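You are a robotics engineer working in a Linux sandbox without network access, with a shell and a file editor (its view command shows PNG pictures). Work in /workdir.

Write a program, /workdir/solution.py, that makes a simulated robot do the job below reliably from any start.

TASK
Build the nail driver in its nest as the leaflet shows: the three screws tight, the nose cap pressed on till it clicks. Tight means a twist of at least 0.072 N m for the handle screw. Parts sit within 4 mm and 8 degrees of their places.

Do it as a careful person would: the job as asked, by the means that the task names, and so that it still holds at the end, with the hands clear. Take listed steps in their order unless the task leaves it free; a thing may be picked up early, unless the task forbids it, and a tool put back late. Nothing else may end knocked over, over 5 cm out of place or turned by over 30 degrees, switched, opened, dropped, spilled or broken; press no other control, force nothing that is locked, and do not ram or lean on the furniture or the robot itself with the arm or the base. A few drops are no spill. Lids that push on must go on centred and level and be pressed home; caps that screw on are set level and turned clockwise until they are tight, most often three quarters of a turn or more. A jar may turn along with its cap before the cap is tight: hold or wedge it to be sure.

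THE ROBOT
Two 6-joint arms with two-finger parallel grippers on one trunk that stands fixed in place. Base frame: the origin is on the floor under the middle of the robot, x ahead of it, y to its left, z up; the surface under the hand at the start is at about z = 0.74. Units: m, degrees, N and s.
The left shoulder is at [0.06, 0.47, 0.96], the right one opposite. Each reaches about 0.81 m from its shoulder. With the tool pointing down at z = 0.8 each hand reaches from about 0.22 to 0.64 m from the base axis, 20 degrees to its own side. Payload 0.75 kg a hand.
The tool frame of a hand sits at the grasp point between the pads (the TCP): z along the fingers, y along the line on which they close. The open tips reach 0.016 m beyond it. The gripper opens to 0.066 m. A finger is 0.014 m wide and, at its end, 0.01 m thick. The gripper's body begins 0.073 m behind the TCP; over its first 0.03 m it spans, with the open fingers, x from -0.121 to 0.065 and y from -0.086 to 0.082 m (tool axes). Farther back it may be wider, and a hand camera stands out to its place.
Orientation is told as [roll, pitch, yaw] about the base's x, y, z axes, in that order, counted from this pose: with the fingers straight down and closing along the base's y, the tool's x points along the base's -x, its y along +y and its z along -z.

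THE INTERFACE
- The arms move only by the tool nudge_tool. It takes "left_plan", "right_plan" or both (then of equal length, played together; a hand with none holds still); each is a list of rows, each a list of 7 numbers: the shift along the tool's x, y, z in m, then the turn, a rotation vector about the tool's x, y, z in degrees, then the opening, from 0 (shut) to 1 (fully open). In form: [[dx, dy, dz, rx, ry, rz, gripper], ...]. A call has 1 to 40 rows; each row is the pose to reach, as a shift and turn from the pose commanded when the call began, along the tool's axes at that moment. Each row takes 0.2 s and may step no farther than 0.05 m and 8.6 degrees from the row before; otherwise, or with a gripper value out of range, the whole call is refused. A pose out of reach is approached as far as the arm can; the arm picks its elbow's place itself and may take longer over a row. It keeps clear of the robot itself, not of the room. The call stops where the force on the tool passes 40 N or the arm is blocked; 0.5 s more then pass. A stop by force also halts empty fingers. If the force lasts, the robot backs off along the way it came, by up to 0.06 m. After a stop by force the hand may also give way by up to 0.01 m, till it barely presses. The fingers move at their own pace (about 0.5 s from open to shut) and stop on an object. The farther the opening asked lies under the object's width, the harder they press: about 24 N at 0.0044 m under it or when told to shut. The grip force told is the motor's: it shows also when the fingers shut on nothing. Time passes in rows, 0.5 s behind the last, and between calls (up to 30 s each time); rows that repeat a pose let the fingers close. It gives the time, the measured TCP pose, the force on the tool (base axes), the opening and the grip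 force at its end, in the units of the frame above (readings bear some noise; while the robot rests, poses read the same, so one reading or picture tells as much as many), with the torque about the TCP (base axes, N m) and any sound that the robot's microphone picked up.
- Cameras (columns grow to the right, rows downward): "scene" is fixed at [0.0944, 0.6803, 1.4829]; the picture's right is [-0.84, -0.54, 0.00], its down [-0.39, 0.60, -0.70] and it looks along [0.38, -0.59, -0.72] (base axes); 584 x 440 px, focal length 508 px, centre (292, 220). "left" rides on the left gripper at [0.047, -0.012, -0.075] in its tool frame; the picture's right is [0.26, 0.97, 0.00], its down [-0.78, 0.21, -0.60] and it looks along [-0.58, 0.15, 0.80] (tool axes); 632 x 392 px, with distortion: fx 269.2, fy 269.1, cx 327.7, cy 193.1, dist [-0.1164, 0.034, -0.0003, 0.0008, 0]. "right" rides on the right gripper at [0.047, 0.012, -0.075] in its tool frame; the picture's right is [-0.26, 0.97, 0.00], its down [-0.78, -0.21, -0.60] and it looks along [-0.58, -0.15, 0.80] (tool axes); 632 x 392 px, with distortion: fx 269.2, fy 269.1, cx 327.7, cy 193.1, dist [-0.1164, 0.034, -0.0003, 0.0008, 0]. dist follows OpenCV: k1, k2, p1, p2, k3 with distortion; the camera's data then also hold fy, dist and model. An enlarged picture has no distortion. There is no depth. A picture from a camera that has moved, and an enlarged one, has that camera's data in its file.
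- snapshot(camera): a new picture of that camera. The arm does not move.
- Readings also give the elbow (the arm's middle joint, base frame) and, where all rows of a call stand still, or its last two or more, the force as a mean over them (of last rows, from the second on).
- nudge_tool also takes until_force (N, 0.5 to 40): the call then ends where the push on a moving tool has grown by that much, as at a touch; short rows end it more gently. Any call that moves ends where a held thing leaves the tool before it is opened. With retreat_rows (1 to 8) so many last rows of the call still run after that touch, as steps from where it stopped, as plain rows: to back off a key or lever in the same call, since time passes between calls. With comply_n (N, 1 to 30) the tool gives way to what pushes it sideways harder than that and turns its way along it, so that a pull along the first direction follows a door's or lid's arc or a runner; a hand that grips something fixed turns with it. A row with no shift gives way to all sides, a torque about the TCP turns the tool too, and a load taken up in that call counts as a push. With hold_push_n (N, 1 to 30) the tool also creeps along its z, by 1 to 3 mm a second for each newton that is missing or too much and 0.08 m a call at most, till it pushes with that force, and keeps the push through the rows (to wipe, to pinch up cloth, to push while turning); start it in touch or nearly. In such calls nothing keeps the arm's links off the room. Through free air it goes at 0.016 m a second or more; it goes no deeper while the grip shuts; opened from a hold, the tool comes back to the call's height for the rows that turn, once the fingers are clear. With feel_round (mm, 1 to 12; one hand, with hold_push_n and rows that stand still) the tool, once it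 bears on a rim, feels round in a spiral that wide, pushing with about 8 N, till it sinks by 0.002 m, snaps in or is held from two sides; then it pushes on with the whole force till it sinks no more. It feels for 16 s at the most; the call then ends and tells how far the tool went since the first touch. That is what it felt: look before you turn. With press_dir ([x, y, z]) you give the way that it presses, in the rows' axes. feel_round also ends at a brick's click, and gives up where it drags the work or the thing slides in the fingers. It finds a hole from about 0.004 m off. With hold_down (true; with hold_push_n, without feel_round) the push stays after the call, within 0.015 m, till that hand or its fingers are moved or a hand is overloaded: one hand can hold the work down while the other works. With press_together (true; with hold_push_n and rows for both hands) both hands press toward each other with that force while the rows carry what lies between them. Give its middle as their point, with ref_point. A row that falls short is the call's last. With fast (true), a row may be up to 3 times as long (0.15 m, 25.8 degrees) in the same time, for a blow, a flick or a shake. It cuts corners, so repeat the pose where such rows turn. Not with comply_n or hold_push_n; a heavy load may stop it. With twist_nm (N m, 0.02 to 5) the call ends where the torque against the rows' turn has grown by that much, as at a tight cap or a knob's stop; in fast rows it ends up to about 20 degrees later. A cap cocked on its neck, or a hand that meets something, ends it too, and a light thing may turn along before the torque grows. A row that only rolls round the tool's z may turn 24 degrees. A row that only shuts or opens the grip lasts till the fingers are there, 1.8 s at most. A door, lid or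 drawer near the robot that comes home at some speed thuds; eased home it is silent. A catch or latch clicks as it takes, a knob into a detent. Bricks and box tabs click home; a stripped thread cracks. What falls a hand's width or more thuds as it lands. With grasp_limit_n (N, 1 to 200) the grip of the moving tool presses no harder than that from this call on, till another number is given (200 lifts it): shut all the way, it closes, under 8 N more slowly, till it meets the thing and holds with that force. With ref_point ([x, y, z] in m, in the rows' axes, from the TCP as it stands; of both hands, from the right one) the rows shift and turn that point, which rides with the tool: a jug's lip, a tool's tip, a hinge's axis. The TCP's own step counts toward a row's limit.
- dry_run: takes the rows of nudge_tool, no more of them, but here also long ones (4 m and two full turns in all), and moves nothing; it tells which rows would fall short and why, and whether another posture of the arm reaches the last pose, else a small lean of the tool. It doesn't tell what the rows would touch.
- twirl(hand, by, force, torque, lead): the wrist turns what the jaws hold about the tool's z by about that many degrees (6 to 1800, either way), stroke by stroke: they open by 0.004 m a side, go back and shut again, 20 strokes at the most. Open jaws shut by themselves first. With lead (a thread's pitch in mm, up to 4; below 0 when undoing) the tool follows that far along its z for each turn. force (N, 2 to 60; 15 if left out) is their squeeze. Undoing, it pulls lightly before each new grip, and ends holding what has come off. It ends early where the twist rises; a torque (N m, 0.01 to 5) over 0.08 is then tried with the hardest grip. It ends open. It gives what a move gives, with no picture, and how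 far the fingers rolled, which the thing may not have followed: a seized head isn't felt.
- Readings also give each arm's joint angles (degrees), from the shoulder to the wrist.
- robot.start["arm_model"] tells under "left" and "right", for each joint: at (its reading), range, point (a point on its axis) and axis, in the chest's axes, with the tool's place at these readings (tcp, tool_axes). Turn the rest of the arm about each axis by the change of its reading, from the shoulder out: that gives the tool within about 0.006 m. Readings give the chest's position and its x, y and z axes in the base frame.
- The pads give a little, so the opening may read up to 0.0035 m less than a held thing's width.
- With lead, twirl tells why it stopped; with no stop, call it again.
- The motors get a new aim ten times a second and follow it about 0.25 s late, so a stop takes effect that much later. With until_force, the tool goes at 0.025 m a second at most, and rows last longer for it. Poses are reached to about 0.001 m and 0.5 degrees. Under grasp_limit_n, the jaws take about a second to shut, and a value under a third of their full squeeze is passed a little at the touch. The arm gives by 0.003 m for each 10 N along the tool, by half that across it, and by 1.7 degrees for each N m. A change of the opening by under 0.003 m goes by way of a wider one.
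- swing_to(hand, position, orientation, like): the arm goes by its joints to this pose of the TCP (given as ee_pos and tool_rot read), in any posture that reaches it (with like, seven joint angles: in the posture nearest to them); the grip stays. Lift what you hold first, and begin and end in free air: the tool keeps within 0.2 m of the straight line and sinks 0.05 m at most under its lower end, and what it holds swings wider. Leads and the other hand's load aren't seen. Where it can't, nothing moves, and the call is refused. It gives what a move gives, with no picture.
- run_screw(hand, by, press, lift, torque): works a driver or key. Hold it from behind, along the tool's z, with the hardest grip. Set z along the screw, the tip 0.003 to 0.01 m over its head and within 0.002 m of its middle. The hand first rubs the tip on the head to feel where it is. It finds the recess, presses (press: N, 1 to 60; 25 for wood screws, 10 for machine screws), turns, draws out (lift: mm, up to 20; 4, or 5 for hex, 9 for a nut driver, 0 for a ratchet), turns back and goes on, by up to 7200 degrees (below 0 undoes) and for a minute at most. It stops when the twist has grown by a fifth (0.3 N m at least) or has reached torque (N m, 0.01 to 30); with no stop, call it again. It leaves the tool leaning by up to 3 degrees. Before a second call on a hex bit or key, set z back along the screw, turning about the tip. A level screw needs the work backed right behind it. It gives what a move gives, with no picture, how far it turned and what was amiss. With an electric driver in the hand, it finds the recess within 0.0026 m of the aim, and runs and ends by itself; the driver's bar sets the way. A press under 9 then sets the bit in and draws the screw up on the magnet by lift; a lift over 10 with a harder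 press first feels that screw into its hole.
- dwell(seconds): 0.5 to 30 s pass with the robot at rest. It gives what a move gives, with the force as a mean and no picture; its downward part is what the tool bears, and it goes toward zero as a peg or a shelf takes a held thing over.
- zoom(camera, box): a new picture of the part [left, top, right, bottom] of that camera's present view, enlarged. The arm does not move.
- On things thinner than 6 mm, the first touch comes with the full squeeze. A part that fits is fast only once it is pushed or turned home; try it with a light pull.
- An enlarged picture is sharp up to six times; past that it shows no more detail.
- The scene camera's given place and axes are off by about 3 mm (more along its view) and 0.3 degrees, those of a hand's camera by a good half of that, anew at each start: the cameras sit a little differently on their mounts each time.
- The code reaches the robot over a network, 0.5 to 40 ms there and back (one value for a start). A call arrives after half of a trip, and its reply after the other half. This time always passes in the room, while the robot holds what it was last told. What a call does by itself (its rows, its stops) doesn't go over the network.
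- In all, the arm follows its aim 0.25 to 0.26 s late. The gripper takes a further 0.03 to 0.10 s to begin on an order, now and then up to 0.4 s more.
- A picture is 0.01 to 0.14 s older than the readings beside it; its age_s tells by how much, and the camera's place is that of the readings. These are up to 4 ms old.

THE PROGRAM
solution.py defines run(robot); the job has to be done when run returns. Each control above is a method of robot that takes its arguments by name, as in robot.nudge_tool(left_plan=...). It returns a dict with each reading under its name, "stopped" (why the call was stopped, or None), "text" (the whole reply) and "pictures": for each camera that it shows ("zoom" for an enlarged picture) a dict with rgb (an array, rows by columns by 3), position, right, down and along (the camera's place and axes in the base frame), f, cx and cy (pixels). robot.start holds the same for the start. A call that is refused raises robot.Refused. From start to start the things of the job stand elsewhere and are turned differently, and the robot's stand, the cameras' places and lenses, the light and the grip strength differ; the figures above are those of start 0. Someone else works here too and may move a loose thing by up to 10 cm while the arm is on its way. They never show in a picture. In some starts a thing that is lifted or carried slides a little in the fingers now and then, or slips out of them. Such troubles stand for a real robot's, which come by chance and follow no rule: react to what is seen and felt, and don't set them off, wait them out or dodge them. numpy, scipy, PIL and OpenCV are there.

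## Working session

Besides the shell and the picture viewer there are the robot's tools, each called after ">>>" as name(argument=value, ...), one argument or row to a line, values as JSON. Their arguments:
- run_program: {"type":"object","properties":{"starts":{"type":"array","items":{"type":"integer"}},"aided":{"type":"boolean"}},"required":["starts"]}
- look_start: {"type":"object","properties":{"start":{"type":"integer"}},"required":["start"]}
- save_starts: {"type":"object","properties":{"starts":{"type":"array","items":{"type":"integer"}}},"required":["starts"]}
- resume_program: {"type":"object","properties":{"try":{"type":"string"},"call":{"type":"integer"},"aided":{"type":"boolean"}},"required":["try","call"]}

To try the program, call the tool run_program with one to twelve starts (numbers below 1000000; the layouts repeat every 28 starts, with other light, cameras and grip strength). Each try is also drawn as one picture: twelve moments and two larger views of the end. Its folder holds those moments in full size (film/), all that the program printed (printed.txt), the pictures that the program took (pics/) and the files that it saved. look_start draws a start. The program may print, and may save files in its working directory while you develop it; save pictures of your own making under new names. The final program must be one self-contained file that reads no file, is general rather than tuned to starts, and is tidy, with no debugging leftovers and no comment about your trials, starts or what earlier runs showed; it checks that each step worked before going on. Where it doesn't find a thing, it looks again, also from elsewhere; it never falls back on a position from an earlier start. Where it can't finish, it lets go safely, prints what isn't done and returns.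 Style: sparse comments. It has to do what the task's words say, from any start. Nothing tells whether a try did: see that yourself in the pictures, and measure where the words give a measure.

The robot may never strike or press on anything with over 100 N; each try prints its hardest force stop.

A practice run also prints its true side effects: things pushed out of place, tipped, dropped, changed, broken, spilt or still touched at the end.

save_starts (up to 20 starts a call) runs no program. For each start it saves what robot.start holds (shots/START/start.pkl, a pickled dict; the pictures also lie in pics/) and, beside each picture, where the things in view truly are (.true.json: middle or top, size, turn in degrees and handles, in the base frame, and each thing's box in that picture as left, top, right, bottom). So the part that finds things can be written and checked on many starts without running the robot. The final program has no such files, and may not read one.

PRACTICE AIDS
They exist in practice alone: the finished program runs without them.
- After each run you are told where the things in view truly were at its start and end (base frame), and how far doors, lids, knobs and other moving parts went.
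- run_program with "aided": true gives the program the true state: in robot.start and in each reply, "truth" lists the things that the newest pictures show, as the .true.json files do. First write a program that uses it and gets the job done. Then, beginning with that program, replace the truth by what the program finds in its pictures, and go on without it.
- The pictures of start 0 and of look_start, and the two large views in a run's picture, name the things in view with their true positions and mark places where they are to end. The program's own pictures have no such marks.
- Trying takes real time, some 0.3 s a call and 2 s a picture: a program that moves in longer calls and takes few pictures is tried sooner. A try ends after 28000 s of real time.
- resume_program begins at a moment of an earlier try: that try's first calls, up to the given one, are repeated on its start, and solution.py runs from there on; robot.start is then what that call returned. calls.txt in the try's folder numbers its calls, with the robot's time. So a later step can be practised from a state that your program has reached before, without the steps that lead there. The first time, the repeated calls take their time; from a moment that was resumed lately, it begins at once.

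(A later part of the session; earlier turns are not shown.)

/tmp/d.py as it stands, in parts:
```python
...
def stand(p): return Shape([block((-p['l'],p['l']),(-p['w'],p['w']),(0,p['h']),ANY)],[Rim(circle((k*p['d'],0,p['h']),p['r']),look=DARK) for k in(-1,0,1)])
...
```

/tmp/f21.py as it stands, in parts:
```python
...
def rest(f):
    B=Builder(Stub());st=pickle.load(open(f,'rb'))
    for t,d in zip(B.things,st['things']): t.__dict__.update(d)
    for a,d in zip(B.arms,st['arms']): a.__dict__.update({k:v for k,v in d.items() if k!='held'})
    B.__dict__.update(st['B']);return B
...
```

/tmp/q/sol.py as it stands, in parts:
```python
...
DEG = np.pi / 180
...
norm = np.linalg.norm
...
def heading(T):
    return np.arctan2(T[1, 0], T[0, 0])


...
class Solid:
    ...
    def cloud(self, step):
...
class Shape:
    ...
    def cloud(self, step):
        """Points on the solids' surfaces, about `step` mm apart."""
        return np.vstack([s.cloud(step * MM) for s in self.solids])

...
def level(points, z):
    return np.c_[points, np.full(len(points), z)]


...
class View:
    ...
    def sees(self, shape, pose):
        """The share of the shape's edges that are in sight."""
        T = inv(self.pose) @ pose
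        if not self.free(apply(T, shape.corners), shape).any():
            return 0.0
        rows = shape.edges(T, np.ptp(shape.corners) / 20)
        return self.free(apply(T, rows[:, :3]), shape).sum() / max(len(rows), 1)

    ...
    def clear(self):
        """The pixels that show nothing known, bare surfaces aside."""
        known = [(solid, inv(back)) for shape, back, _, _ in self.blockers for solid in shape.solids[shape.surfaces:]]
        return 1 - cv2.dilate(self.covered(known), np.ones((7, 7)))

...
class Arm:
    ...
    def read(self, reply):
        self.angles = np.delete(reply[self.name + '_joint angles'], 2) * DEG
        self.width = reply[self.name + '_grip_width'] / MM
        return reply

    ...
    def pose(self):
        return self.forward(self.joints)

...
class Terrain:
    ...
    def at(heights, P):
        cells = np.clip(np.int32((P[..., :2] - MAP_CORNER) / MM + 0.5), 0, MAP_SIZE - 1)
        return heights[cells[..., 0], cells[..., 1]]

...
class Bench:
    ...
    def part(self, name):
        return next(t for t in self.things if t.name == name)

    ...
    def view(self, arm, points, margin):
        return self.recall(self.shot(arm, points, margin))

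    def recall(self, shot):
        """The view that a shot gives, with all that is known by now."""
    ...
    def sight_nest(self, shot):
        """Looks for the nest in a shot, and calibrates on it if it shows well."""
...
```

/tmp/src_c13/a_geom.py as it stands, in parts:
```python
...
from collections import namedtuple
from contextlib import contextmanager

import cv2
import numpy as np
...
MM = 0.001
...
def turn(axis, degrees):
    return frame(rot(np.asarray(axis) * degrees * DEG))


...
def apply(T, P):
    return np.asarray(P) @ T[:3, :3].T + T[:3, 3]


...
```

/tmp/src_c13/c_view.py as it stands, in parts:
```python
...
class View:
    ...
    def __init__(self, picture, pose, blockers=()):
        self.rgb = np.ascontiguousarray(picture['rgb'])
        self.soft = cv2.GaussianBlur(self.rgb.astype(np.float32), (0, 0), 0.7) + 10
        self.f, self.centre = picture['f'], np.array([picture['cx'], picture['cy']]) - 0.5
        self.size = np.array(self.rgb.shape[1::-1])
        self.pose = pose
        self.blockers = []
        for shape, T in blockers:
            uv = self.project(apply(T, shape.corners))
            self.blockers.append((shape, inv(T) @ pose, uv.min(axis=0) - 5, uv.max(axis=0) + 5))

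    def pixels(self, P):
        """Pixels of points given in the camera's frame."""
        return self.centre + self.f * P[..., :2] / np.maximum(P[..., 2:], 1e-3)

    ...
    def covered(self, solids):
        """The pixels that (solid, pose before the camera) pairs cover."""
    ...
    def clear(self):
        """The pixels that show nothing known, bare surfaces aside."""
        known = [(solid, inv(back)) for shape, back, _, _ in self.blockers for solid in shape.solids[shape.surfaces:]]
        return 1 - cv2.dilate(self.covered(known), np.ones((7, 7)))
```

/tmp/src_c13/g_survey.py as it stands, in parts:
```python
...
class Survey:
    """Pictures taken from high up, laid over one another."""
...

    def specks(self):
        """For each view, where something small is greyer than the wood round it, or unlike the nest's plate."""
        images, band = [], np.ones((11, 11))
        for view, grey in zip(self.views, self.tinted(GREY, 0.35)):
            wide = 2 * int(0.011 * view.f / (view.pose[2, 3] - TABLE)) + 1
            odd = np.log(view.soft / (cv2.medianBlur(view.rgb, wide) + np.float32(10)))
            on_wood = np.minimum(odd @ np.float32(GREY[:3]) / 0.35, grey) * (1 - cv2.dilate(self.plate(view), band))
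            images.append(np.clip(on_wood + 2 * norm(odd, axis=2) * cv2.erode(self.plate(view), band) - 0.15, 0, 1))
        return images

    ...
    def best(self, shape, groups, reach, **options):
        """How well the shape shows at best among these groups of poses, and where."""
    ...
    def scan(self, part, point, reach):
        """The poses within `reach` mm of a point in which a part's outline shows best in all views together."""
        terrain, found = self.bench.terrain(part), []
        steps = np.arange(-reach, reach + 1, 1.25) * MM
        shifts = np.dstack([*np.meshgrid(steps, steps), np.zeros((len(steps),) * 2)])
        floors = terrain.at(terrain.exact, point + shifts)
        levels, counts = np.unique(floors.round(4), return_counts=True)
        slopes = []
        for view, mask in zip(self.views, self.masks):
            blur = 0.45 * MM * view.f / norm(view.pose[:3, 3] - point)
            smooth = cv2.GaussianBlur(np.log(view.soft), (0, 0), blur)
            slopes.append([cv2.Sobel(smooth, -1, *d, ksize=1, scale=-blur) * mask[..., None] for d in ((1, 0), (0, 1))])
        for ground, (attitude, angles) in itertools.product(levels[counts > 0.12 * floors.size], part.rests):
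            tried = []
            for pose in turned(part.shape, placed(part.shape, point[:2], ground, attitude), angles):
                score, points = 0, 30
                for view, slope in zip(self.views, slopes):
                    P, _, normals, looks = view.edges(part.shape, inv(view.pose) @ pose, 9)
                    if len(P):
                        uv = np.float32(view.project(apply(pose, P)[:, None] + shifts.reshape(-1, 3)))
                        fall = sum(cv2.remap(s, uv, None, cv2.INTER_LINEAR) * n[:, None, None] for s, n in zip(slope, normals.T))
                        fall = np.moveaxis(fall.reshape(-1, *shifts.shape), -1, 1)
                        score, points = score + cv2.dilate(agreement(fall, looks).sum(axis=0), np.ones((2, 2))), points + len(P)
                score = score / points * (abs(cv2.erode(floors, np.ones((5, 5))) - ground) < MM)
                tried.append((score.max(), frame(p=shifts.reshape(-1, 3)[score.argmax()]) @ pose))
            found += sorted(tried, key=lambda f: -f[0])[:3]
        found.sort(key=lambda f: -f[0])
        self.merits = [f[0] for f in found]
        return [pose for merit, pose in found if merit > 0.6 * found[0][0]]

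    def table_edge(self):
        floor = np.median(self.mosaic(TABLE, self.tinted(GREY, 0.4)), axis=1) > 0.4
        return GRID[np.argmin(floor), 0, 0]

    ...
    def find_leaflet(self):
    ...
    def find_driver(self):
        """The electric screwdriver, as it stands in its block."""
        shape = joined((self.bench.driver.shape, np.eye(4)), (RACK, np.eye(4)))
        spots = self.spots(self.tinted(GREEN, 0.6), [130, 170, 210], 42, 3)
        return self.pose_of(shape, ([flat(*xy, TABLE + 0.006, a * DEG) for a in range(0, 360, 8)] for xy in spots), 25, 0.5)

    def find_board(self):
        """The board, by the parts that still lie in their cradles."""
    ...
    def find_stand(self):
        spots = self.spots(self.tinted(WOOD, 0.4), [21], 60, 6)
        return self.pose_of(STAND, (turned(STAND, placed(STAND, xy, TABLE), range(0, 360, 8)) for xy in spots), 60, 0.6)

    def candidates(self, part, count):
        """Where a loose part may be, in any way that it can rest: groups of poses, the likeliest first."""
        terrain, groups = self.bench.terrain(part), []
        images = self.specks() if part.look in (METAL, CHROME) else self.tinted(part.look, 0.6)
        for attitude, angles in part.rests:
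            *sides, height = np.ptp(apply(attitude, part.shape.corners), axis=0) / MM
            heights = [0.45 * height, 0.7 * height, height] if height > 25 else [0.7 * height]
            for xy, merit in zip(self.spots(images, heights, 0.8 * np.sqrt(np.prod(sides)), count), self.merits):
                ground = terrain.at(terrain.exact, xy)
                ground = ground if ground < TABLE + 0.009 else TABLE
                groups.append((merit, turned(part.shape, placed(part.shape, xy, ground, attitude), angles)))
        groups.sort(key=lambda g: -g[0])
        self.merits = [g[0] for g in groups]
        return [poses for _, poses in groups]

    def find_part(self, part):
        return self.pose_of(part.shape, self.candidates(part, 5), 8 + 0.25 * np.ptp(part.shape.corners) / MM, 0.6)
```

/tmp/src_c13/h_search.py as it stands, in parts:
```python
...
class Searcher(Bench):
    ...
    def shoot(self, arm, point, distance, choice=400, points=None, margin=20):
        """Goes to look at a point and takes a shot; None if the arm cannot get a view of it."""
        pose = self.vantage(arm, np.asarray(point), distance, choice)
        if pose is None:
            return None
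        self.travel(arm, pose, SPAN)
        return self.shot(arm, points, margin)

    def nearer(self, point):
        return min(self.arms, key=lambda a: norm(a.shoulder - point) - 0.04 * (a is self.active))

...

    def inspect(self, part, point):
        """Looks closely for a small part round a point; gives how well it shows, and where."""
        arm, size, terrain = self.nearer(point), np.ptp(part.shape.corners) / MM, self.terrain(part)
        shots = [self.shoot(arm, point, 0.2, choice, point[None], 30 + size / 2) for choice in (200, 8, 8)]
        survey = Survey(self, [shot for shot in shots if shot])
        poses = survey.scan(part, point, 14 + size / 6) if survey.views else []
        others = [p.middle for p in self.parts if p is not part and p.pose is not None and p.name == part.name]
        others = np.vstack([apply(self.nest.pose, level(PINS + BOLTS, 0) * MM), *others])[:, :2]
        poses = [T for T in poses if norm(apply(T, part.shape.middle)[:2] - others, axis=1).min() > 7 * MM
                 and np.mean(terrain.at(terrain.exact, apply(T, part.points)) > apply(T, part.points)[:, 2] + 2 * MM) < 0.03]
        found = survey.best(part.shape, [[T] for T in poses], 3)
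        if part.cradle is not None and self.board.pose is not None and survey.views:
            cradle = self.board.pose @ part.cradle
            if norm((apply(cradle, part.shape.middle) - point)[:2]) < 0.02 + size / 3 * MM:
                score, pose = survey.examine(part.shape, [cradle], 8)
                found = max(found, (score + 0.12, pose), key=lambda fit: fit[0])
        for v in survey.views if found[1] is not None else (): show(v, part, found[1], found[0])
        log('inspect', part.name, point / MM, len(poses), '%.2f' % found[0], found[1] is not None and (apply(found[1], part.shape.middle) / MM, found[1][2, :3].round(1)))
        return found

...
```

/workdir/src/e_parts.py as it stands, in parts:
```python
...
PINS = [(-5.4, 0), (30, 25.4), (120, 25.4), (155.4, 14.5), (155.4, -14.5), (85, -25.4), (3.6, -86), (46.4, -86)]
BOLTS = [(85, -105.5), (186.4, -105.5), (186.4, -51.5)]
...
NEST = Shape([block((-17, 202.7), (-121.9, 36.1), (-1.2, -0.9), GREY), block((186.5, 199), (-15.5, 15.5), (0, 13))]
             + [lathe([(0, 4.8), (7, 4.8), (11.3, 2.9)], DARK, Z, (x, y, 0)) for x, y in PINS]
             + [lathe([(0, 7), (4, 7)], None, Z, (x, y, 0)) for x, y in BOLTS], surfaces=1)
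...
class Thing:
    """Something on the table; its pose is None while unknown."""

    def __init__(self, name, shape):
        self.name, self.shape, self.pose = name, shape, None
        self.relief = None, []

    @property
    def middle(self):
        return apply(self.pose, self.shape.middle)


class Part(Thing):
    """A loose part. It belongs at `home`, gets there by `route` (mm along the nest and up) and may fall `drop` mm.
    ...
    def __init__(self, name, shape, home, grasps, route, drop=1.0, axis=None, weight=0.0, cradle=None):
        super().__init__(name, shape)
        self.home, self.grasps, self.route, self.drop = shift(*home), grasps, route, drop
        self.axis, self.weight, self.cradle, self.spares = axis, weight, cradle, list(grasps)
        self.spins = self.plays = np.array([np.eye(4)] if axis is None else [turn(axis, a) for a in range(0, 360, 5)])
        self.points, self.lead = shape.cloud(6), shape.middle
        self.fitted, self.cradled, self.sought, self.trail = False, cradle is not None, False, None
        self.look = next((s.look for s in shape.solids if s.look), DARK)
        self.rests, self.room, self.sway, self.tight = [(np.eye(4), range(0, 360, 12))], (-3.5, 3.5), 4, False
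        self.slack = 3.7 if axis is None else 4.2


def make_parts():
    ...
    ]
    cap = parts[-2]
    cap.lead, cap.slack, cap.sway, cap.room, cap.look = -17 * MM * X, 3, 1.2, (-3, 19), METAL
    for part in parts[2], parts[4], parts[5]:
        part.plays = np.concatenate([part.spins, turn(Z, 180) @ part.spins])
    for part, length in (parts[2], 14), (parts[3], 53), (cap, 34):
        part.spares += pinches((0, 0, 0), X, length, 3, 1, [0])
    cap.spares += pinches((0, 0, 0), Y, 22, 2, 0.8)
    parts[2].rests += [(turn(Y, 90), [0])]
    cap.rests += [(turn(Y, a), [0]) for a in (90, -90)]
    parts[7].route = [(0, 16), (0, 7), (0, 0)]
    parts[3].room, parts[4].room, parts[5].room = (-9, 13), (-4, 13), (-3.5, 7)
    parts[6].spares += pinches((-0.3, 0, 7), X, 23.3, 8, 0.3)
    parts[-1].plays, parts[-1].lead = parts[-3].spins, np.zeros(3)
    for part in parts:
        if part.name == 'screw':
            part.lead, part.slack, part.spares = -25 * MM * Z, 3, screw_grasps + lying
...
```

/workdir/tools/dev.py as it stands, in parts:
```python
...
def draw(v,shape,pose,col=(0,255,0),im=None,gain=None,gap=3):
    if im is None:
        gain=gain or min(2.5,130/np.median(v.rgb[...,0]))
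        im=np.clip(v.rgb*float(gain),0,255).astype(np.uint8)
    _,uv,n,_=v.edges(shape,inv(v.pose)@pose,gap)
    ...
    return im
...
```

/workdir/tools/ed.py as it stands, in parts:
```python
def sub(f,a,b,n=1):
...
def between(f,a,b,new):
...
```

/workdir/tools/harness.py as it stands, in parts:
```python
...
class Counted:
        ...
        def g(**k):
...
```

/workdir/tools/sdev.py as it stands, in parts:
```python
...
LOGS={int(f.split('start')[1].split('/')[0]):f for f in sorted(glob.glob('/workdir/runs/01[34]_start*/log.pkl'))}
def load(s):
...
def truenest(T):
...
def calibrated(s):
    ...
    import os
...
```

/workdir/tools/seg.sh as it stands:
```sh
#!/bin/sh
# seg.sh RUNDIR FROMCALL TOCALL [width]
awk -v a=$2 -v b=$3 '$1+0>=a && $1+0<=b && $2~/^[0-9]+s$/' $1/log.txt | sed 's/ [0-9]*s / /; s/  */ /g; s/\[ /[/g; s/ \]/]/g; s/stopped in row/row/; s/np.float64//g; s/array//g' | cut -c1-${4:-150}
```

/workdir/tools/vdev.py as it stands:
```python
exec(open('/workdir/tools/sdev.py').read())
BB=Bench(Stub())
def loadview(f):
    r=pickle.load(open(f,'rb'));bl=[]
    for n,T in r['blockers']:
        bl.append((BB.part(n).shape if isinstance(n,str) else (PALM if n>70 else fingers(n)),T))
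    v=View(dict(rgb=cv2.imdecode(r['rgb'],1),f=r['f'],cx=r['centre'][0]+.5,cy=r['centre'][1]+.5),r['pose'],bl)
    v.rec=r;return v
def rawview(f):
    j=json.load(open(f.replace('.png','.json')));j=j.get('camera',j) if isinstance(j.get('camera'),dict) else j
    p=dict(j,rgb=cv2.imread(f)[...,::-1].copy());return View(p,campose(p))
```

```bash
cd /workdir; cp -r src /tmp/src_c14; head -12 src/a_geom.py; cat tools/ed.py; cat > /tmp/e1.py <<'E'
exec(open('/workdir/tools/ed.py').read())
sub('c_view.py',"""        self.soft = cv2.GaussianBlur(self.rgb.astype(np.float32), (0, 0), 0.7) + 10
""","")
sub('c_view.py',"""    def pixels(self, P):""","""    @property
    @lru_cache(6)
    def soft(self):
        return cv2.GaussianBlur(self.rgb.astype(np.float32), (0, 0), 0.7) + 10

    def pixels(self, P):""")
sub('c_view.py',"return 1 - cv2.dilate(self.covered(known), np.ones((7, 7)))","return np.uint8(1 - cv2.dilate(self.covered(known), np.ones((7, 7))))")
sub('a_geom.py',"from contextlib import contextmanager\n","from contextlib import contextmanager\nfrom functools import lru_cache\n")
sub('g_survey.py','''    def specks(self):
        """For each view, where something small is greyer''','''    def specks(self, size):
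        """For each view, where something up to `size` mm thick is greyer''')
sub('g_survey.py',"int(0.011 * view.f","int(size * MM * view.f")
sub('g_survey.py',"images = self.specks() if","images = self.specks(25 if part.size > 100 else 11) if")
sub('g_survey.py',"""        terrain, found = self.bench.terrain(part), []
        steps = np.arange(-reach, reach + 1, 1.25) * MM
""","""        terrain, found, step = self.bench.terrain(part), [], max(1.25, part.size / 60)
        steps = np.arange(-reach, reach + 1, step) * MM
""")
sub('g_survey.py',"blur = 0.45 * MM *","blur = 0.36 * step * MM *")
sub('g_survey.py',"8 + 0.25 * np.ptp(part.shape.corners) / MM","8 + part.size / 4")
sub('e_parts.py',"self.points, self.lead = shape.cloud(6), shape.middle","self.points, self.lead, self.size = shape.cloud(6), shape.middle, np.ptp(shape.corners) / MM")
sub('e_parts.py',"    parts[2].rests += ","    parts[1].rests = [(turn(Y, 2.5), range(0, 360, 4))]\n    parts[2].rests += ")
between('h_search.py',"    def inspect(self","        found = survey.best(",'''    def lying(self, survey, part, point):
        """The poses round a point in which a part may lie, clear of what else is there."""
        terrain = self.terrain(part)
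        others = [p.middle for p in self.parts if p is not part and p.pose is not None and p.name == part.name]
        others = cKDTree(np.vstack([apply(self.nest.pose, level(PINS + BOLTS, 0) * MM), *others])[:, :2])

        def free(P):
            buried = terrain.at(terrain.exact, P) - P[:, 2] > max(2, part.size / 20) * MM
            return buried.mean() < 0.03 and others.query(P[:, :2])[0].min() > 4 * MM

        return [T for T in survey.scan(part, point, max(14 + part.size / 6, part.size / 2)) if free(apply(T, part.points))]

    def inspect(self, part, point):
        """Looks closely for a small part round a point; gives how well it shows, and where."""
        arm, size = self.nearer(point), part.size
        shots = [self.shoot(arm, point, max(0.2, 2.2 * size * MM), choice, point[None], 30 + 0.6 * size) for choice in (200, 8, 8)]
        survey = Survey(self, [shot for shot in shots if shot])
        poses = self.lying(survey, part, point) if survey.views else []
''')
E
python3 /tmp/e1.py; grep -n "found = survey.best" -B3 -A3 src/h_search.py; cat tools/dev.py; cat /tmp/f21.py | head -20; grep -n "inspect tube" runs/042_start198/log.txt | cut -c1-130 | sed -n 1,30p
```

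```text
"""Builds the nail driver in its nest, guided by the hand cameras."""
import itertools
from collections import namedtuple
from contextlib import contextmanager

import cv2
import numpy as np
from scipy.optimize import least_squares
from scipy.spatial import ConvexHull, cKDTree
from scipy.spatial.transform import Rotation

MM = 0.001
def sub(f,a,b,n=1):
    p='/workdir/src/'+f;s=open(p).read();assert a in s,(f,a);open(p,'w').write(s.replace(a,b,n))
def between(f,a,b,new):
    p='/workdir/src/'+f;s=open(p).read();i=s.index(a);j=s.index(b,i) if b else len(s);open(p,'w').write(s[:i]+new+s[j:])
116-        shots = [self.shoot(arm, point, max(0.2, 2.2 * size * MM), choice, point[None], 30 + 0.6 * size) for choice in (200, 8, 8)]
117-        survey = Survey(self, [shot for shot in shots if shot])
118-        poses = self.lying(survey, part, point) if survey.views else []
119:        found = survey.best(part.shape, [[T] for T in poses], 3)
120-        if part.cradle is not None and self.board.pose is not None and survey.views:
121-            cradle = self.board.pose @ part.cradle
122-            if norm((apply(cradle, part.shape.middle) - point)[:2]) < 0.02 + size / 3 * MM:
import sys,time,pickle,glob; sys.path.insert(0,'/workdir/tools'); sys.path.insert(0,'/workdir/src')
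from viz import save,grid,ortho
from scipy.spatial import cKDTree
for f in sorted(glob.glob('/workdir/src/[a-y]_*.py')): exec(compile(open(f).read(),f,'exec'))
np.set_printoptions(precision=2,suppress=True,linewidth=200)
U6=np.r_[[MM]*3,[DEG]*3]
def draw(v,shape,pose,col=(0,255,0),im=None,gain=None,gap=3):
    if im is None:
        gain=gain or min(2.5,130/np.median(v.rgb[...,0]))
        im=np.clip(v.rgb*float(gain),0,255).astype(np.uint8)
    _,uv,n,_=v.edges(shape,inv(v.pose)@pose,gap)
    for p in uv: im[int(round(p[1])),int(round(p[0]))]=col
    return im
def campose(p): return frame(Rotation.from_matrix(np.array([p['right'],p['down'],p['along']]).T).as_matrix(),p['position'])
def bundle(make,par,items,rounds=6,sig=2.0,wide=(4,2),fixed=()):
    """items: [view,pose,prior pose,cov,*args]; refines dict par of make(par,*args)"""
    keys=[k for k in par if k not in fixed];par=dict(par);p0=np.array([par[k] for k in keys],float)
    for w in np.geomspace(*wide,rounds):
        A=np.eye(len(keys))/sig**2;b=(p0-[par[k] for k in keys])/sig**2;gs=[];cache={}
        for it in items:
            v,T,prior,cov=it[:4];a=tuple(it[4:])
            if a not in cache: cache[a]=[make(par,*a)]+[make({**par,k:par[k]+.05},*a) for k in keys]
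            S=cache[a][0]
            T,_,g=v.fit(S,prior,cov,w,T);it[1]=T;gs.append(g);C=inv(v.pose)@T
            P,uv,n,looks=v.edges(S,C)
            if len(P)<8: continue
            off=np.arange(-w-1,w+1.01,.25);s=v.strength(uv,n,looks,off)
            k=np.argmax(np.sqrt(np.maximum(s,0))*np.exp(-(off/w/1.5)**2)*(s>=np.roll(s,1,1))*(s>np.roll(s,-1,1)),1);miss=off[k]
            wt=np.clip((s[np.arange(len(k)),k]-.02)/.08,0,1)/(1+(miss/(.5*w))**2)**2/2
            seen=apply(C,P);sl=np.c_[n,-np.sum(n*seen[:,:2],1)/seen[:,2]]*v.f/seen[:,2:]@C[:3,:3];J=np.c_[sl,np.cross(P,sl)]
            def dist(S2):
                _,u2,n2,_=v.edges(S2,C,1.5);d,i=cKDTree(np.c_[u2,8*n2]).query(np.c_[uv,8*n]);return np.where(d<3,np.sum((u2[i]-uv)*n2[i],1),np.nan)
            d0=dist(S);K=np.nan_to_num(np.array([(dist(S2)-d0)/.05 for S2 in cache[a][1:]]).T)
            K=np.clip(K,-2*v.f*MM/seen[:,2:],2*v.f*MM/seen[:,2:])
            W=inv(cov);Ip=W+J.T@(wt[:,None]*J);JK=J.T@(wt[:,None]*K);rp=J.T@(wt*miss)-W@untwist(inv(prior)@T)
            A+=K.T@(wt[:,None]*K)-JK.T@np.linalg.solve(Ip,JK);b+=K.T@(wt*miss)-JK.T@np.linalg.solve(Ip,rp)
        d=np.clip(np.linalg.solve(A,b),-1,1)
        for k,x in zip(keys,d): par[k]+=x
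        print('good %.3f step %.2f'%(np.mean(gs),abs(d).max()))
    print(' '.join('%s=%.2f(%.2f)'%(k,par[k],s) for k,s in zip(keys,np.sqrt(np.diag(inv(A))))))
    return par
import json
def truth(s):
    out={}
    for f in glob.glob(f'/workdir/shots/{s}/pics/*.true.json'):
        for t in json.load(open(f))['things']:
            L=out.setdefault(t['name'],[])
            if not any(np.allclose(t['centre'],u['centre']) for u in L): L.append(t)
    return out
def mkview(l,w=66):
    v=View(dict(rgb=l[4],f=l[5],cx=l[6][0]+.5,cy=l[6][1]+.5),l[7],[(fingers(w),l[8])]);return v
def aspic(v): return dict(rgb=v.rgb,f=v.f,cx=v.centre[0]+.5,cy=v.centre[1]+.5,position=v.pose[:3,3],right=v.pose[:3,0],down=v.pose[:3,1],along=v.pose[:3,2])
def sideview(v,c,ax,xr,yr,s,g=5,gain=1.6):
    ey=unit(np.cross(ax,c-v.pose[:3,3]));return ortho(aspic(v),c,ax,ey,xr,yr,s=s,grid=g,gain=gain)
exec(open('/workdir/tools/sdev.py').read())
H={};exec(open('/workdir/tools/harness.py').read().split('def begin')[0].split('def restore')[0].split('class Abort')[0],globals())
def rest(f):
    B=Builder(Stub());st=pickle.load(open(f,'rb'))
    for t,d in zip(B.things,st['things']): t.__dict__.update(d)
    for a,d in zip(B.arms,st['arms']): a.__dict__.update({k:v for k,v in d.items() if k!='held'})
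    B.__dict__.update(st['B']);return B
if __name__=='__main__':
    B=rest('/workdir/runs/039_start161/state_ram_spring.pkl');p=B.spring;goal=B.halves[0].pose@p.home@shift(3);T=B.terrain(p)
    print(p.middle,goal[:3,3],[ (s.middle.round(3)) for s in B.screws])
    for least,arm,g in ranked(B.arms,p,p.grasps,p.pose,[goal])[:14]:
        a=stance(arm,p.pose,p.spins,g,T,(6,3),0);b=stance(arm,goal,p.plays,g,T,(3,),20)
        print('%.1f'%least,arm.name,(g.pose[:3,2]).round(2),(g.pose[:3,3]/MM).round(0),a and round(a.cost,1),b and (round(b.cost,1),round(b.lift,1)))
49:186 1280s inspect tube [ 538.24 -205.1   755.  ] 3 0.39 (array([ 551.09, -220.37,  760.9 ]), array([0., 0., 1.]))
50:203 1353s inspect tube [ 460.  -122.   752.9] 6 0.48 (array([ 437.77, -115.74,  758.  ]), array([0., 0., 1.]))
51:210 1402s inspect tube [ 436.  -236.   752.9] 3 0.35 (array([ 442.05, -207.4 ,  752.9 ]), array([0., 0., 1.]))
52:218 1453s inspect tube [436. -68. 758.] 2 0.55 (array([435.44, -97.83, 758.  ]), array([0., 0., 1.]))
53:225 1498s inspect tube [438.  -8. 758.] 3 0.52 (array([437.6 , -27.17, 758.  ]), array([0., 0., 1.]))
59:247 1614s inspect tube [435.44 -97.83 755.  ] 3 0.48 (array([ 436.06, -115.37,  758.  ]), array([0., 0., 1.]))
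60:264 1684s inspect tube [ 442.  -234.   760.9] 3 0.54 (array([ 448.3 , -192.79,  752.9 ]), array([0., 0., 1.]))
61:270 1728s inspect tube [ 448.  -122.   752.9] 4 0.52 (array([ 435.42, -118.14,  758.  ]), array([0., 0., 1.]))
62:277 1783s inspect tube [436. -60. 758.] 1 0.27 (array([443.29, -97.95, 752.9 ]), array([0., 0., 1.]))
63:283 1813s inspect tube [ 332. -120.  758.] 2 0.25 (array([ 298.66, -114.99,  758.  ]), array([0., 0., 1.]))
64:289 1845s inspect tube [352.  10. 758.] 1 0.51 (array([361.17,  19.94, 758.  ]), array([0., 0., 1.]))
81:338 2036s inspect tube [ 407.96 -180.61  755.  ] 4 0.40 (array([ 434.57, -160.68,  758.  ]), array([0., 0., 1.]))
82:354 2084s inspect tube [ 410. -158.  758.] 1 0.23 (array([ 425.31, -169.62,  758.  ]), array([0., 0., 1.]))
83:360 2107s inspect tube [ 410.  -228.   752.9] 2 0.40 (array([ 444.22, -203.7 ,  752.9 ]), array([0., 0., 1.]))
84:366 2137s inspect tube [436. -66. 758.] 1 0.30 (array([435.52, -95.81, 758.  ]), array([0., 0., 1.]))
85:417 2343s inspect tube [ 410. -156.  758.] 4 0.50 (array([ 438.11, -123.01,  758.  ]), array([0., 0., 1.]))
86:423 2379s inspect tube [ 408.  -228.   752.9] 2 0.40 (array([ 442.12, -200.63,  752.9 ]), array([0., 0., 1.]))
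87:430 2428s inspect tube [438. -78. 758.] 3 0.40 (array([436.18, -41.44, 752.9 ]), array([0., 0., 1.]))
88:436 2474s inspect tube [438. -36. 758.] 1 0.25 (array([441.29, -42.11, 752.9 ]), array([0., 0., 1.]))
89:444 2533s inspect tube [386.  14. 758.] 2 0.56 (array([372.43,  21.72, 758.  ]), array([0., 0., 1.]))
95:463 2627s inspect tube [372.43  21.72 755.  ] 3 0.56 (array([363.91,  16.98, 758.  ]), array([0., 0., 1.]))
96:480 2702s inspect tube [ 412. -154.  758.] 2 0.33 (array([ 437.63, -118.73,  758.  ]), array([0., 0., 1.]))
97:486 2745s inspect tube [436. -48. 758.] 1 0.27 (array([439.06, -83.2 , 752.9 ]), array([0., 0., 1.]))
98:492 2793s inspect tube [368.  10. 758.] 2 0.48 (array([361.93,  19.96, 758.  ]), array([0., 0., 1.]))
99:499 2836s inspect tube [ 330. -118.  758.] 3 0.34 (array([ 296.24, -114.58,  758.  ]), array([0., 0., 1.]))
100:505 2875s inspect tube [ 406.  -208.   752.9] 2 0.41 (array([ 440.22, -193.51,  752.9 ]), array([0., 0., 1.]))
101:557 3064s inspect tube [ 410. -158.  758.] 0 0.00 False
102:563 3097s inspect tube [ 406.  -226.   752.9] 2 0.35 (array([ 441.9 , -203.46,  752.9 ]), array([0., 0., 1.]))
103:571 3139s inspect tube [438. -82. 758.] 2 0.47 (array([437.32, -92.09, 758.  ]), array([0., 0., 1.]))
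104:577 3181s inspect tube [432.  16. 758.] 3 0.44 (array([397.89,  21.38, 758.  ]), array([0., 0., 1.]))
```

```bash
cd /workdir; cat > /tmp/t1.py <<'E'
__name__='x';exec(open('/tmp/f21.py').read());exec(open('/workdir/tools/vdev.py').read().split('\n',1)[1])
def log(*a): pass
B=rest('/workdir/runs/042_start198/state_tube.pkl');B.__class__=Builder;BB=B;tube=B.parts[1];tube.pose=None
ims=[]
for n,pt in ((186,(538,-205)),(203,(460,-122)),(210,(436,-236)),(218,(436,-68)),(264,(442,-234)),(270,(448,-122)),(289,(352,10))):
    vs=[loadview(f) for f in sorted(glob.glob('/workdir/runs/042_start198/v%04d_*.pkl'%n))]
    S=Survey(B,[]);S.views=vs;S.masks=[v.clear() for v in vs];t=time.time()
    P=B.lying(S,tube,np.r_[pt,753]*MM);sc,T=S.best(tube.shape,[[T] for T in P],3)
    print(n,len(vs),len(P),np.round(S.merits[:4],2),'%.2f'%sc,T is not None and (apply(T,tube.shape.middle)/MM,round(heading(T)/DEG)),'%.1fs'%(time.time()-t))
    if T is not None and n in(203,210,264): ims+=[draw(v,tube.shape,T) for v in vs]
cv2.imwrite('/tmp/m.jpg',cv2.resize(np.vstack([np.hstack(ims[i:i+3]) for i in range(0,len(ims),3)]),None,fx=.7,fy=.7,interpolation=cv2.INTER_AREA)[...,::-1])
E
python3 /tmp/t1.py
```

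```text
186 3 6 [0.35 0.34 0.33 0.3 ] 0.42 (array([ 554.5 , -210.89,  758.67]), -106) 34.2s
203 3 4 [0.64 0.62 0.56 0.4 ] 0.80 (array([ 450.51, -178.15,  750.67]), -102) 60.7s
210 3 3 [0.62 0.59 0.59 0.37] 0.80 (array([ 450.22, -178.77,  750.67]), -102) 27.2s
218 3 0 [0.51 0.49 0.48 0.47] 0.00 False 37.2s
264 3 4 [0.65 0.6  0.59 0.42] 0.79 (array([ 450.04, -180.04,  750.67]), -99) 33.7s
270 3 3 [0.57 0.51 0.51 0.38] 0.87 (array([ 451.14, -179.8 ,  750.67]), -98) 77.5s
289 3 1 [0.53 0.51 0.49 0.44] 0.51 (array([359.16,  21.07, 750.67]), 1) 47.4s
```

```bash
cd /workdir; sed -i 's|max(1.25, part.size / 60)|max(1.25, part.size / 50)|' src/g_survey.py; sed -i 's|\[(turn(Y, 2.5), range(0, 360, 4))\]|[(turn(Y, 2.5), range(0, 360, 5))]|' src/e_parts.py; cat > /tmp/t2.py <<'E'
exec(open('/workdir/tools/sdev.py').read())
import resource
def log(*a): pass
for s in list(LOGS)[:7]:
    if not __import__('os').path.exists('/tmp/cal%d.pkl'%s): 
        B,T=load(s);B.nest.pose=truenest(T)
        for sh in B.shots:
            if B.recall(sh).sees(NEST,B.nest.pose)>.5 and len(B.sightings)<10: B.sight_nest(sh)
    else: B,T=calibrated(s)
    S=Survey(B,B.shots);B.edge=S.table_edge();B.leaflet.pose=S.find_leaflet();B.driver.pose=B.rack.pose=S.find_driver();B.board.pose=S.find_board()
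    for p in B.parts:
        if p.cradled and p.name!='tube': p.pose=B.board.pose@p.cradle
    for h in B.halves: h.pose=Survey(B,B.shots).find_part(h)
    B.stand.pose=Survey(B,B.shots).find_stand()
    tube=B.parts[1];true=apply(B.board.pose@tube.cradle,tube.shape.middle)
    S=Survey(B,B.shots);G=S.candidates(tube,7)
    print(s,len(B.shots),[int(norm((apply(g[0],tube.shape.middle)-true)[:2])/MM) for g in G],np.round(S.merits,2),'rss',resource.getrusage(0).ru_maxrss//1024,flush=True)
E
python3 /tmp/t2.py & python3 /tmp/t1.py; wait
```

```text
28 18 [26, 173, 44, 319, 233, 124, 200] [0.23 0.19 0.17 0.08 0.07 0.05 0.05] rss 223
29 20 [28, 45, 384, 199, 215, 132, 243] [0.24 0.19 0.17 0.06 0.06 0.05 0.04] rss 242
30 20 [27, 45, 456, 230, 245, 252, 238] [0.23 0.17 0.15 0.05 0.05 0.05 0.05] rss 250
31 20 [29, 45, 194, 202, 229, 310, 127] [0.23 0.19 0.18 0.06 0.05 0.04 0.04] rss 250
32 20 [26, 448, 45, 143, 239, 217, 261] [0.24 0.2  0.19 0.05 0.05 0.05 0.05] rss 250
35 20 [28, 226, 46, 324, 227, 234, 327] [0.23 0.2  0.18 0.07 0.05 0.05 0.04] rss 281
36 20 [29, 171, 45, 123, 213, 194, 198] [0.23 0.2  0.18 0.07 0.06 0.05 0.04] rss 281
186 3 6 [0.36 0.36 0.34 0.34] 0.33 (array([ 550.11, -224.16,  758.67]), 71) 26.5s
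203 3 3 [0.65 0.6  0.58 0.4 ] 0.80 (array([ 450.51, -178.16,  750.67]), -102) 48.8s
210 3 3 [0.61 0.6  0.6  0.36] 0.81 (array([ 450.22, -178.77,  750.67]), -102) 27.0s
218 3 0 [0.56 0.55 0.54 0.53] 0.00 False 31.9s
264 3 4 [0.67 0.62 0.6  0.42] 0.78 (array([ 450.02, -180.11,  750.67]), -99) 23.9s
270 3 3 [0.54 0.52 0.52 0.4 ] 0.87 (array([ 451.15, -179.8 ,  750.67]), -98) 42.8s
289 3 1 [0.56 0.54 0.51 0.46] 0.26 (array([359.52,  21.29, 750.67]), 5) 27.6s
```

```bash
cd /workdir; for s in 196 200 204 205 208 212; do echo -n "$s: "; grep FINAL runs/042_start$s/log.txt | cut -d' ' -f4- | tr '\n' ';' | sed 's/, /,/g' | cut -c1-420; echo; done; tools/seg.sh runs/042_start196 392 506 150 | grep -v "stopover" | head -50
```

```text
196: pegged half T[0,0,0] t0 y-90.0;tube T[-1,0,0] t91 y176.0;buffer T[-1,1,-1] t90 y-180.0;ram T[1,0,0] t90 y180.0;ram spring T[2,1,-1] t90 y0.0;button spring T[1,0,-1] t90 y180.0;button T[-1,0,0] t1 y-90.0;drilled half T[-1,0,0] t0 y-90.0;screw T[0,0,-1] t0 y-136.0;screw T[0,1,-1] t0 y64.0;screw T[0,-1,-1] t0 y-1.0;cap T[0,-1,-1] t91 y2.0;

200: pegged half T[0,0,0] t0 y-90.0;tube T[-1,1,0] t91 y178.0;buffer T[0,0,-1] t90 y0.0;ram T[-1,0,0] t90 y-179.0;ram spring T[0,0,-1] t90 y-179.0;button spring T[1,0,-1] t90 y-180.0;button T[0,0,0] t2 y-90.0;drilled half T[0,0,0] t0 y-89.0;screw T[0,1,-1] t0 y-177.0;screw T[0,-1,-1] t0 y-72.0;screw T[0,-1,-1] t0 y-27.0;cap T[0,1,-1] t91 y12.0;

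204: pegged half T[0,0,0] t0 y-89.0;tube T[0,0,0] t91 y178.0;buffer T[0,0,0] t90 y0.0;ram T[2,0,0] t90 y-180.0;ram spring T[2,1,-1] t90 y1.0;button spring T[1,0,-1] t90 y0.0;button T[-1,0,0] t0 y-90.0;drilled half T[0,0,0] t0 y-90.0;screw T[0,1,-1] t0 y-76.0;screw T[0,1,-1] t0 y170.0;screw T[0,0,-1] t0 y51.0;cap T[1,-1,-1] t91 y154.0;

205: pegged half T[0,0,0] t0 y-90.0;tube T[-1,1,0] t91 y3.0;buffer T[0,1,-1] t90 y0.0;ram T[0,1,0] t90 y0.0;ram spring T[1,1,0] t89 y3.0;button spring T[0,1,-1] t90 y0.0;button T[-1,1,0] t0 y-91.0;drilled half T[0,0,0] t0 y-90.0;screw T[0,0,-1] t0 y-147.0;screw T[-123,22,-1] t0 y-147.0;screw T[0,-1,-1] t0 y21.0;cap T[0,1,-1] t91 y171.0;

208: pegged half T[0,0,0] t0 y-90.0;tube T[-1,1,0] t91 y178.0;buffer T[-1,1,-1] t90 y0.0;ram T[-1,1,0] t90 y180.0;ram spring T[0,1,-1] t90 y0.0;button spring T[-1,1,0] t90 y-179.0;button T[-2,1,0] t0 y-90.0;drilled half T[0,0,0] t0 y-90.0;screw T[0,1,-1] t0 y-86.0;screw T[0,0,-1] t0 y39.0;screw T[0,1,-1] t0 y126.0;cap T[1,1,-1] t91 y179.0;

212: pegged half T[0,0,0] t0 y-90.0;tube T[-1,1,0] t91 y177.0;buffer T[0,1,-1] t90 y-180.0;ram T[1,0,0] t90 y180.0;ram spring T[2,1,-1] t90 y0.0;button spring T[1,0,0] t89 y177.0;button T[-1,1,0] t2 y-90.0;drilled half T[0,0,0] t0 y-90.0;screw T[0,1,-1] t0 y121.0;screw T[0,0,-1] t0 y92.0;screw T[0,-1,-1] t0 y-16.0;cap T[1,1,-1] t91 y2.0;

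394 sight button spring 0.71 [0.48 -0.71 -1.5 -0.27 -0. 0.09]
407 pick miss [-1.63 -1.2 0.39] width 7.8
409 lifted [0.59] [-2.37 -0.17 -1.4 0.2 -9.19 -0.25]
413 over left [0.68 0.78] [1.33 0.63 -4.12 -0.74 12.7 0.94]
417 align [-1.77 1.02 3.38] [0.64 0.6] [-0.32 -0.02 -0.48 -0.04 -3.12 0.12]
422 align [-0.35 0.31 0.34] [0.66 0.73] [-0.73 -0.04 0.31 0.04 2.03 -0.14]
425 step 3 [0.25 -1.72 -4.48] high 4.4 4.6 [0.84 0.73] [-0.68 -0.4 -0.24 -0.03 -0.05 -0.32] T[-1, 2, 8] t87 y177.0
430 align [0.04 -0.9 -1.44] [0.75 0.65] [0.18 0.07 -0.39 0.06 -1.15 -0.06]
436 align [0.87 0.93 1.54] [0.73 0.63] [0.46 -0.02 0.36 -0.01 -0.25 0.03]
440 align [-0.05 0.35 -0.71] [0.75 0.65] [0.09 0.01 -0.22 -0.06 -0.33 0.14]
443 step 3 [1.04 -1.11 -3.73] high 3.5 4.0 [0.81 0.7] [0. -0.02 0.41 0.11 1.37 -0.28] T[-1, 1, 7] t86 y176.0
446 step 5 [1.95 -1.12 -3.06] high 3.0 3.1 [0.78 0.62] [0.54 0.09 0.3 0.16 -0.81 -0.35] T[-1, 1, 7] t87 y177.0
449 step 7 [1.01 -1.31 -3.41] high 3.2 3.6 [0.79 0.63] [0.28 0.01 -0.45 0.03 1.17 -0.1] T[0, 1, 6] t86 y175.0
452 step 0 [0.91 -0.27 -5.36] high 5.3 5.5 [0.77 0.63] [-0.1 -0.08 -0.02 0.01 -0.95 -0.08] T[0, 1, 9] t88 y177.0
456 align [-0.76 1.03 -0.92] [0.76 0.69] [-0.15 -0.05 -0.59 -0.03 2.9 -0.04]
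461 align [-0.7 -0.06 -0.02] [0.75 0.7] [0.02 -0.06 0.31 0.01 1.06 -0.1]
464 step 3 [-1.34 -1. -4.47] high 4.3 4.7 [0.82 0.62] [-0.95 -0.01 -0.18 -0. -2.42 -0.08] T[1, 2, 8] t91 y180.0
468 align [-0.17 0.29 0.2] [0.73 0.57] [0.84 -0.02 -0.56 -0.01 -1.02 0.06]
471 step 3 [3.14 -1.87 -3.89] high 3.6 4.2 [0.79 0.5] [0.13 0.05 0.23 0.17 1.36 -0.34] T[-2, 2, 6] t88 y176.0
474 step 5 [1.41 -0.89 -3.21] high 3.2 3.2 [0.76 0.69] [-0.22 0.05 0.44 0.14 -0.32 -0.16] T[0, 1, 6] t89 y178.0
477 step 7 [-0.21 0.31 -3.89] high 3.5 4.2 [0.73 0.65] [-1.16 -0.06 -0.17 0.07 2.19 -0.19] T[0, 0, 8] t89 y178.0
485 align [1.66 -0.5 -0.03] [0.7 0.63] [0.43 -0.02 1.24 0.03 -3.72 -0.04]
488 align [0. -0.38 0.39] [0.73 0.69] [-0.13 -0.03 -0.6 0.04 3.13 -0.03]
491 step 3 [-0.02 -0.41 -3.29] high 3.0 3.5 [0.73 0.59] [0.05 -0.05 -0.51 -0.04 -1.96 0.01] T[0, 1, 6] t91 y179.0
494 step 5 [2.42 -1.01 -3.77] high 3.7 3.9 [0.73 0.65] [1.29 0.14 0.27 -0.05 -1.02 0.25] T[-1, 1, 7] t89 y177.0
497 step 7 [2.05 -1.02 -3.19] high 3.1 3.3 [0.78 0.69] [-0.11 0.04 0.31 -0.01 0.28 0.06] T[0, 1, 6] t88 y176.0
500 step 0 [1.27 -0.79 -2.96] high 2.6 3.3 [0.8 0.5] [-0.53 -0.04 -0.09 0.07 1.79 -0.22] T[0, 1, 6] t88 y176.0
500 arrived True 3.3
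505 check button spring 1 [0.58 0.63] [0.31 0.6 0.26 0.23 0.35 0.51 0.36 0.33 0.42 0.41 0.32] [-0.73 -0.18 0.31] T[0, 1, -1] t90 y180.0
506 TRUTH button spring True [-0.73 -0. 0.] T[0, 1, -1] t90 y180.0
506 CHECKPOINT button cpu 236 {'swing_to': 1, 'nudge_tool': 1101, 'zoom': 447}
506 PLAN button ('left', 0.37, 6, 0.0, ([0.26, 0. , -0.97]), ([0.26, 0. , -0.97]))
```

```bash
cd /workdir; for s in 196 197 212; do echo == $s; grep -A6 " SLIDE ram" runs/042_start$s/log.txt | grep "sight ram \|drag\|TRUTH ram \|pick miss\|LOST" | grep -v spring| sed 's/ [0-9]*s / /; s/  */ /g; s/\[ /[/g; s/ \]/]/g' | cut -c1-90 | tr '\n' ';' | sed 's/sight ram/\nsight/g'; echo; done
```

```text
== 196
291 
sight 0.68 [-0.68 -0.5 -0.09 -0. 0. 0.34];302 pick miss [0.09 0.3 1.51] width 16.5;303 drag [-0.33 -0.61 -2.12];306 TRUTH ram True [5.84 0. 0.] T[6, 1, 0] t90 y-180.0;336 
sight 0.61 [0.88 -0.68 -0.2 0. -0.01 0.93];346 pick miss [0.69 0.1 2.01] width 16.7;347 drag [-1.5 -0.53 -4.58];348 drag [-1.79 -1.16 -2.69];349 drag [-1.72 -1.14 -2.73];354 
sight 0.73 [0.36 -0.79 0.09 -0. 0.01 1.07];364 pick miss [-0.48 0.67 1.43] width 16.9;365 drag [-0.86 0.21 -2.17];368 TRUTH ram True [1.57 0. 0.] T[0, 1, 0] t90 y-179.0;370 
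sight 0.60 [-1.92 0.21 -0.02 0. 0.01 1.17];382 pick miss [-0.7 0.95 2.02] width 16.8;383 drag [-3.11 -0.53 -3.26];384 drag [-2.32 -0.29 -3.16];385 drag [-2.16 -0.15 -2.67];
== 197
340 
sight 0.67 [-1.72 0.67 -0.24 -0. 0.01 -0.59];353 pick miss [0.93 -0.99 1.78] width 16.6;354 drag [1.35 -0.16 -2.46];355 drag [1.06 -0.75 -2.95];358 TRUTH ram True [3.99 0. 0.] T[3, 1, 0] t90 y180.0;360 
sight 0.64 [-0.77 0.81 -0.28 0.01 0.01 -0.37];369 pick miss [-0.67 -0.28 2.26] width 16.8;370 drag [2.25 0.62 -2.54];371 drag [1.9 0.03 -2.09];372 drag [1.48 0.48 -2.55];377 
sight 0.55 [0.63 -0.7 -0.1 -0. 0. -0.45];384 pick miss [-2.76 -2.85 -1.73] width 0.0;386 LOST ram Lost [([0.462, -0.086, 0.763], 90, 180.0)];389 TRUTH ram True [2.68 0. 0.] T[2, 0, 0] t90 y-180.0;391 
sight 0.63 [-0.26 1.35 -0.49 0.01 0.03 0.3];399 pick miss [-0.26 0.28 1.81] width 17.0;400 drag [0. 0.56 -2.99];403 TRUTH ram True [5.17 -0. 0.] T[5, 1, 0] t90 y180.0;434 
sight 0.67 [-0.87 0.6 0.21 0. -0.01 0.02];444 pick miss [0.44 -0.42 1.83] width 16.7;445 drag [-0.24 0.02 -3.07];448 TRUTH ram True [-0.14 0. 0.] T[-1, 1, 0] t90 y-180.0;
== 212
340 
sight 0.64 [1.57 -0.07 -0.08 -0. 0.01 -0.11];347 pick miss [0.54 0.63 2.81] width 16.9;348 drag [1.51 0.21 -2.2];349 drag [0.7 -0.36 -2.22];352 TRUTH ram True [5.96 -0. 0.] T[6, 1, 0] t90 y180.0;384 
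sight 0.67 [0.6 -0.55 0.29 -0. -0.02 -0.27];390 pick miss [-0.21 -0.22 2.71] width 16.8;391 drag [-1.98 0.14 -2.01];392 drag [-2.02 0.13 -2.44];393 drag [-2.2 -0.79 -2.87];398 
sight 0.62 [1.58 -0.6 -0.09 0. -0. -0.17];407 pick miss [0.32 0.56 2.72] width 16.8;408 drag [-3.06 -0.86 -2.93];409 drag [-2.4 0. -2.49];410 drag [-2.52 -0.47 -2.49];415 
sight 0.82 [0.65 -0.69 0.12 -0. -0.01 -0.16];423 pick miss [0.33 1.23 2.32] width 16.7;424 drag [-2.73 -0.08 -2.49];425 drag [-0.95 -0.61 -2.47];428 TRUTH ram True [0.83 0. 0.] T[2, 1, 0] t90 y180.0;
```

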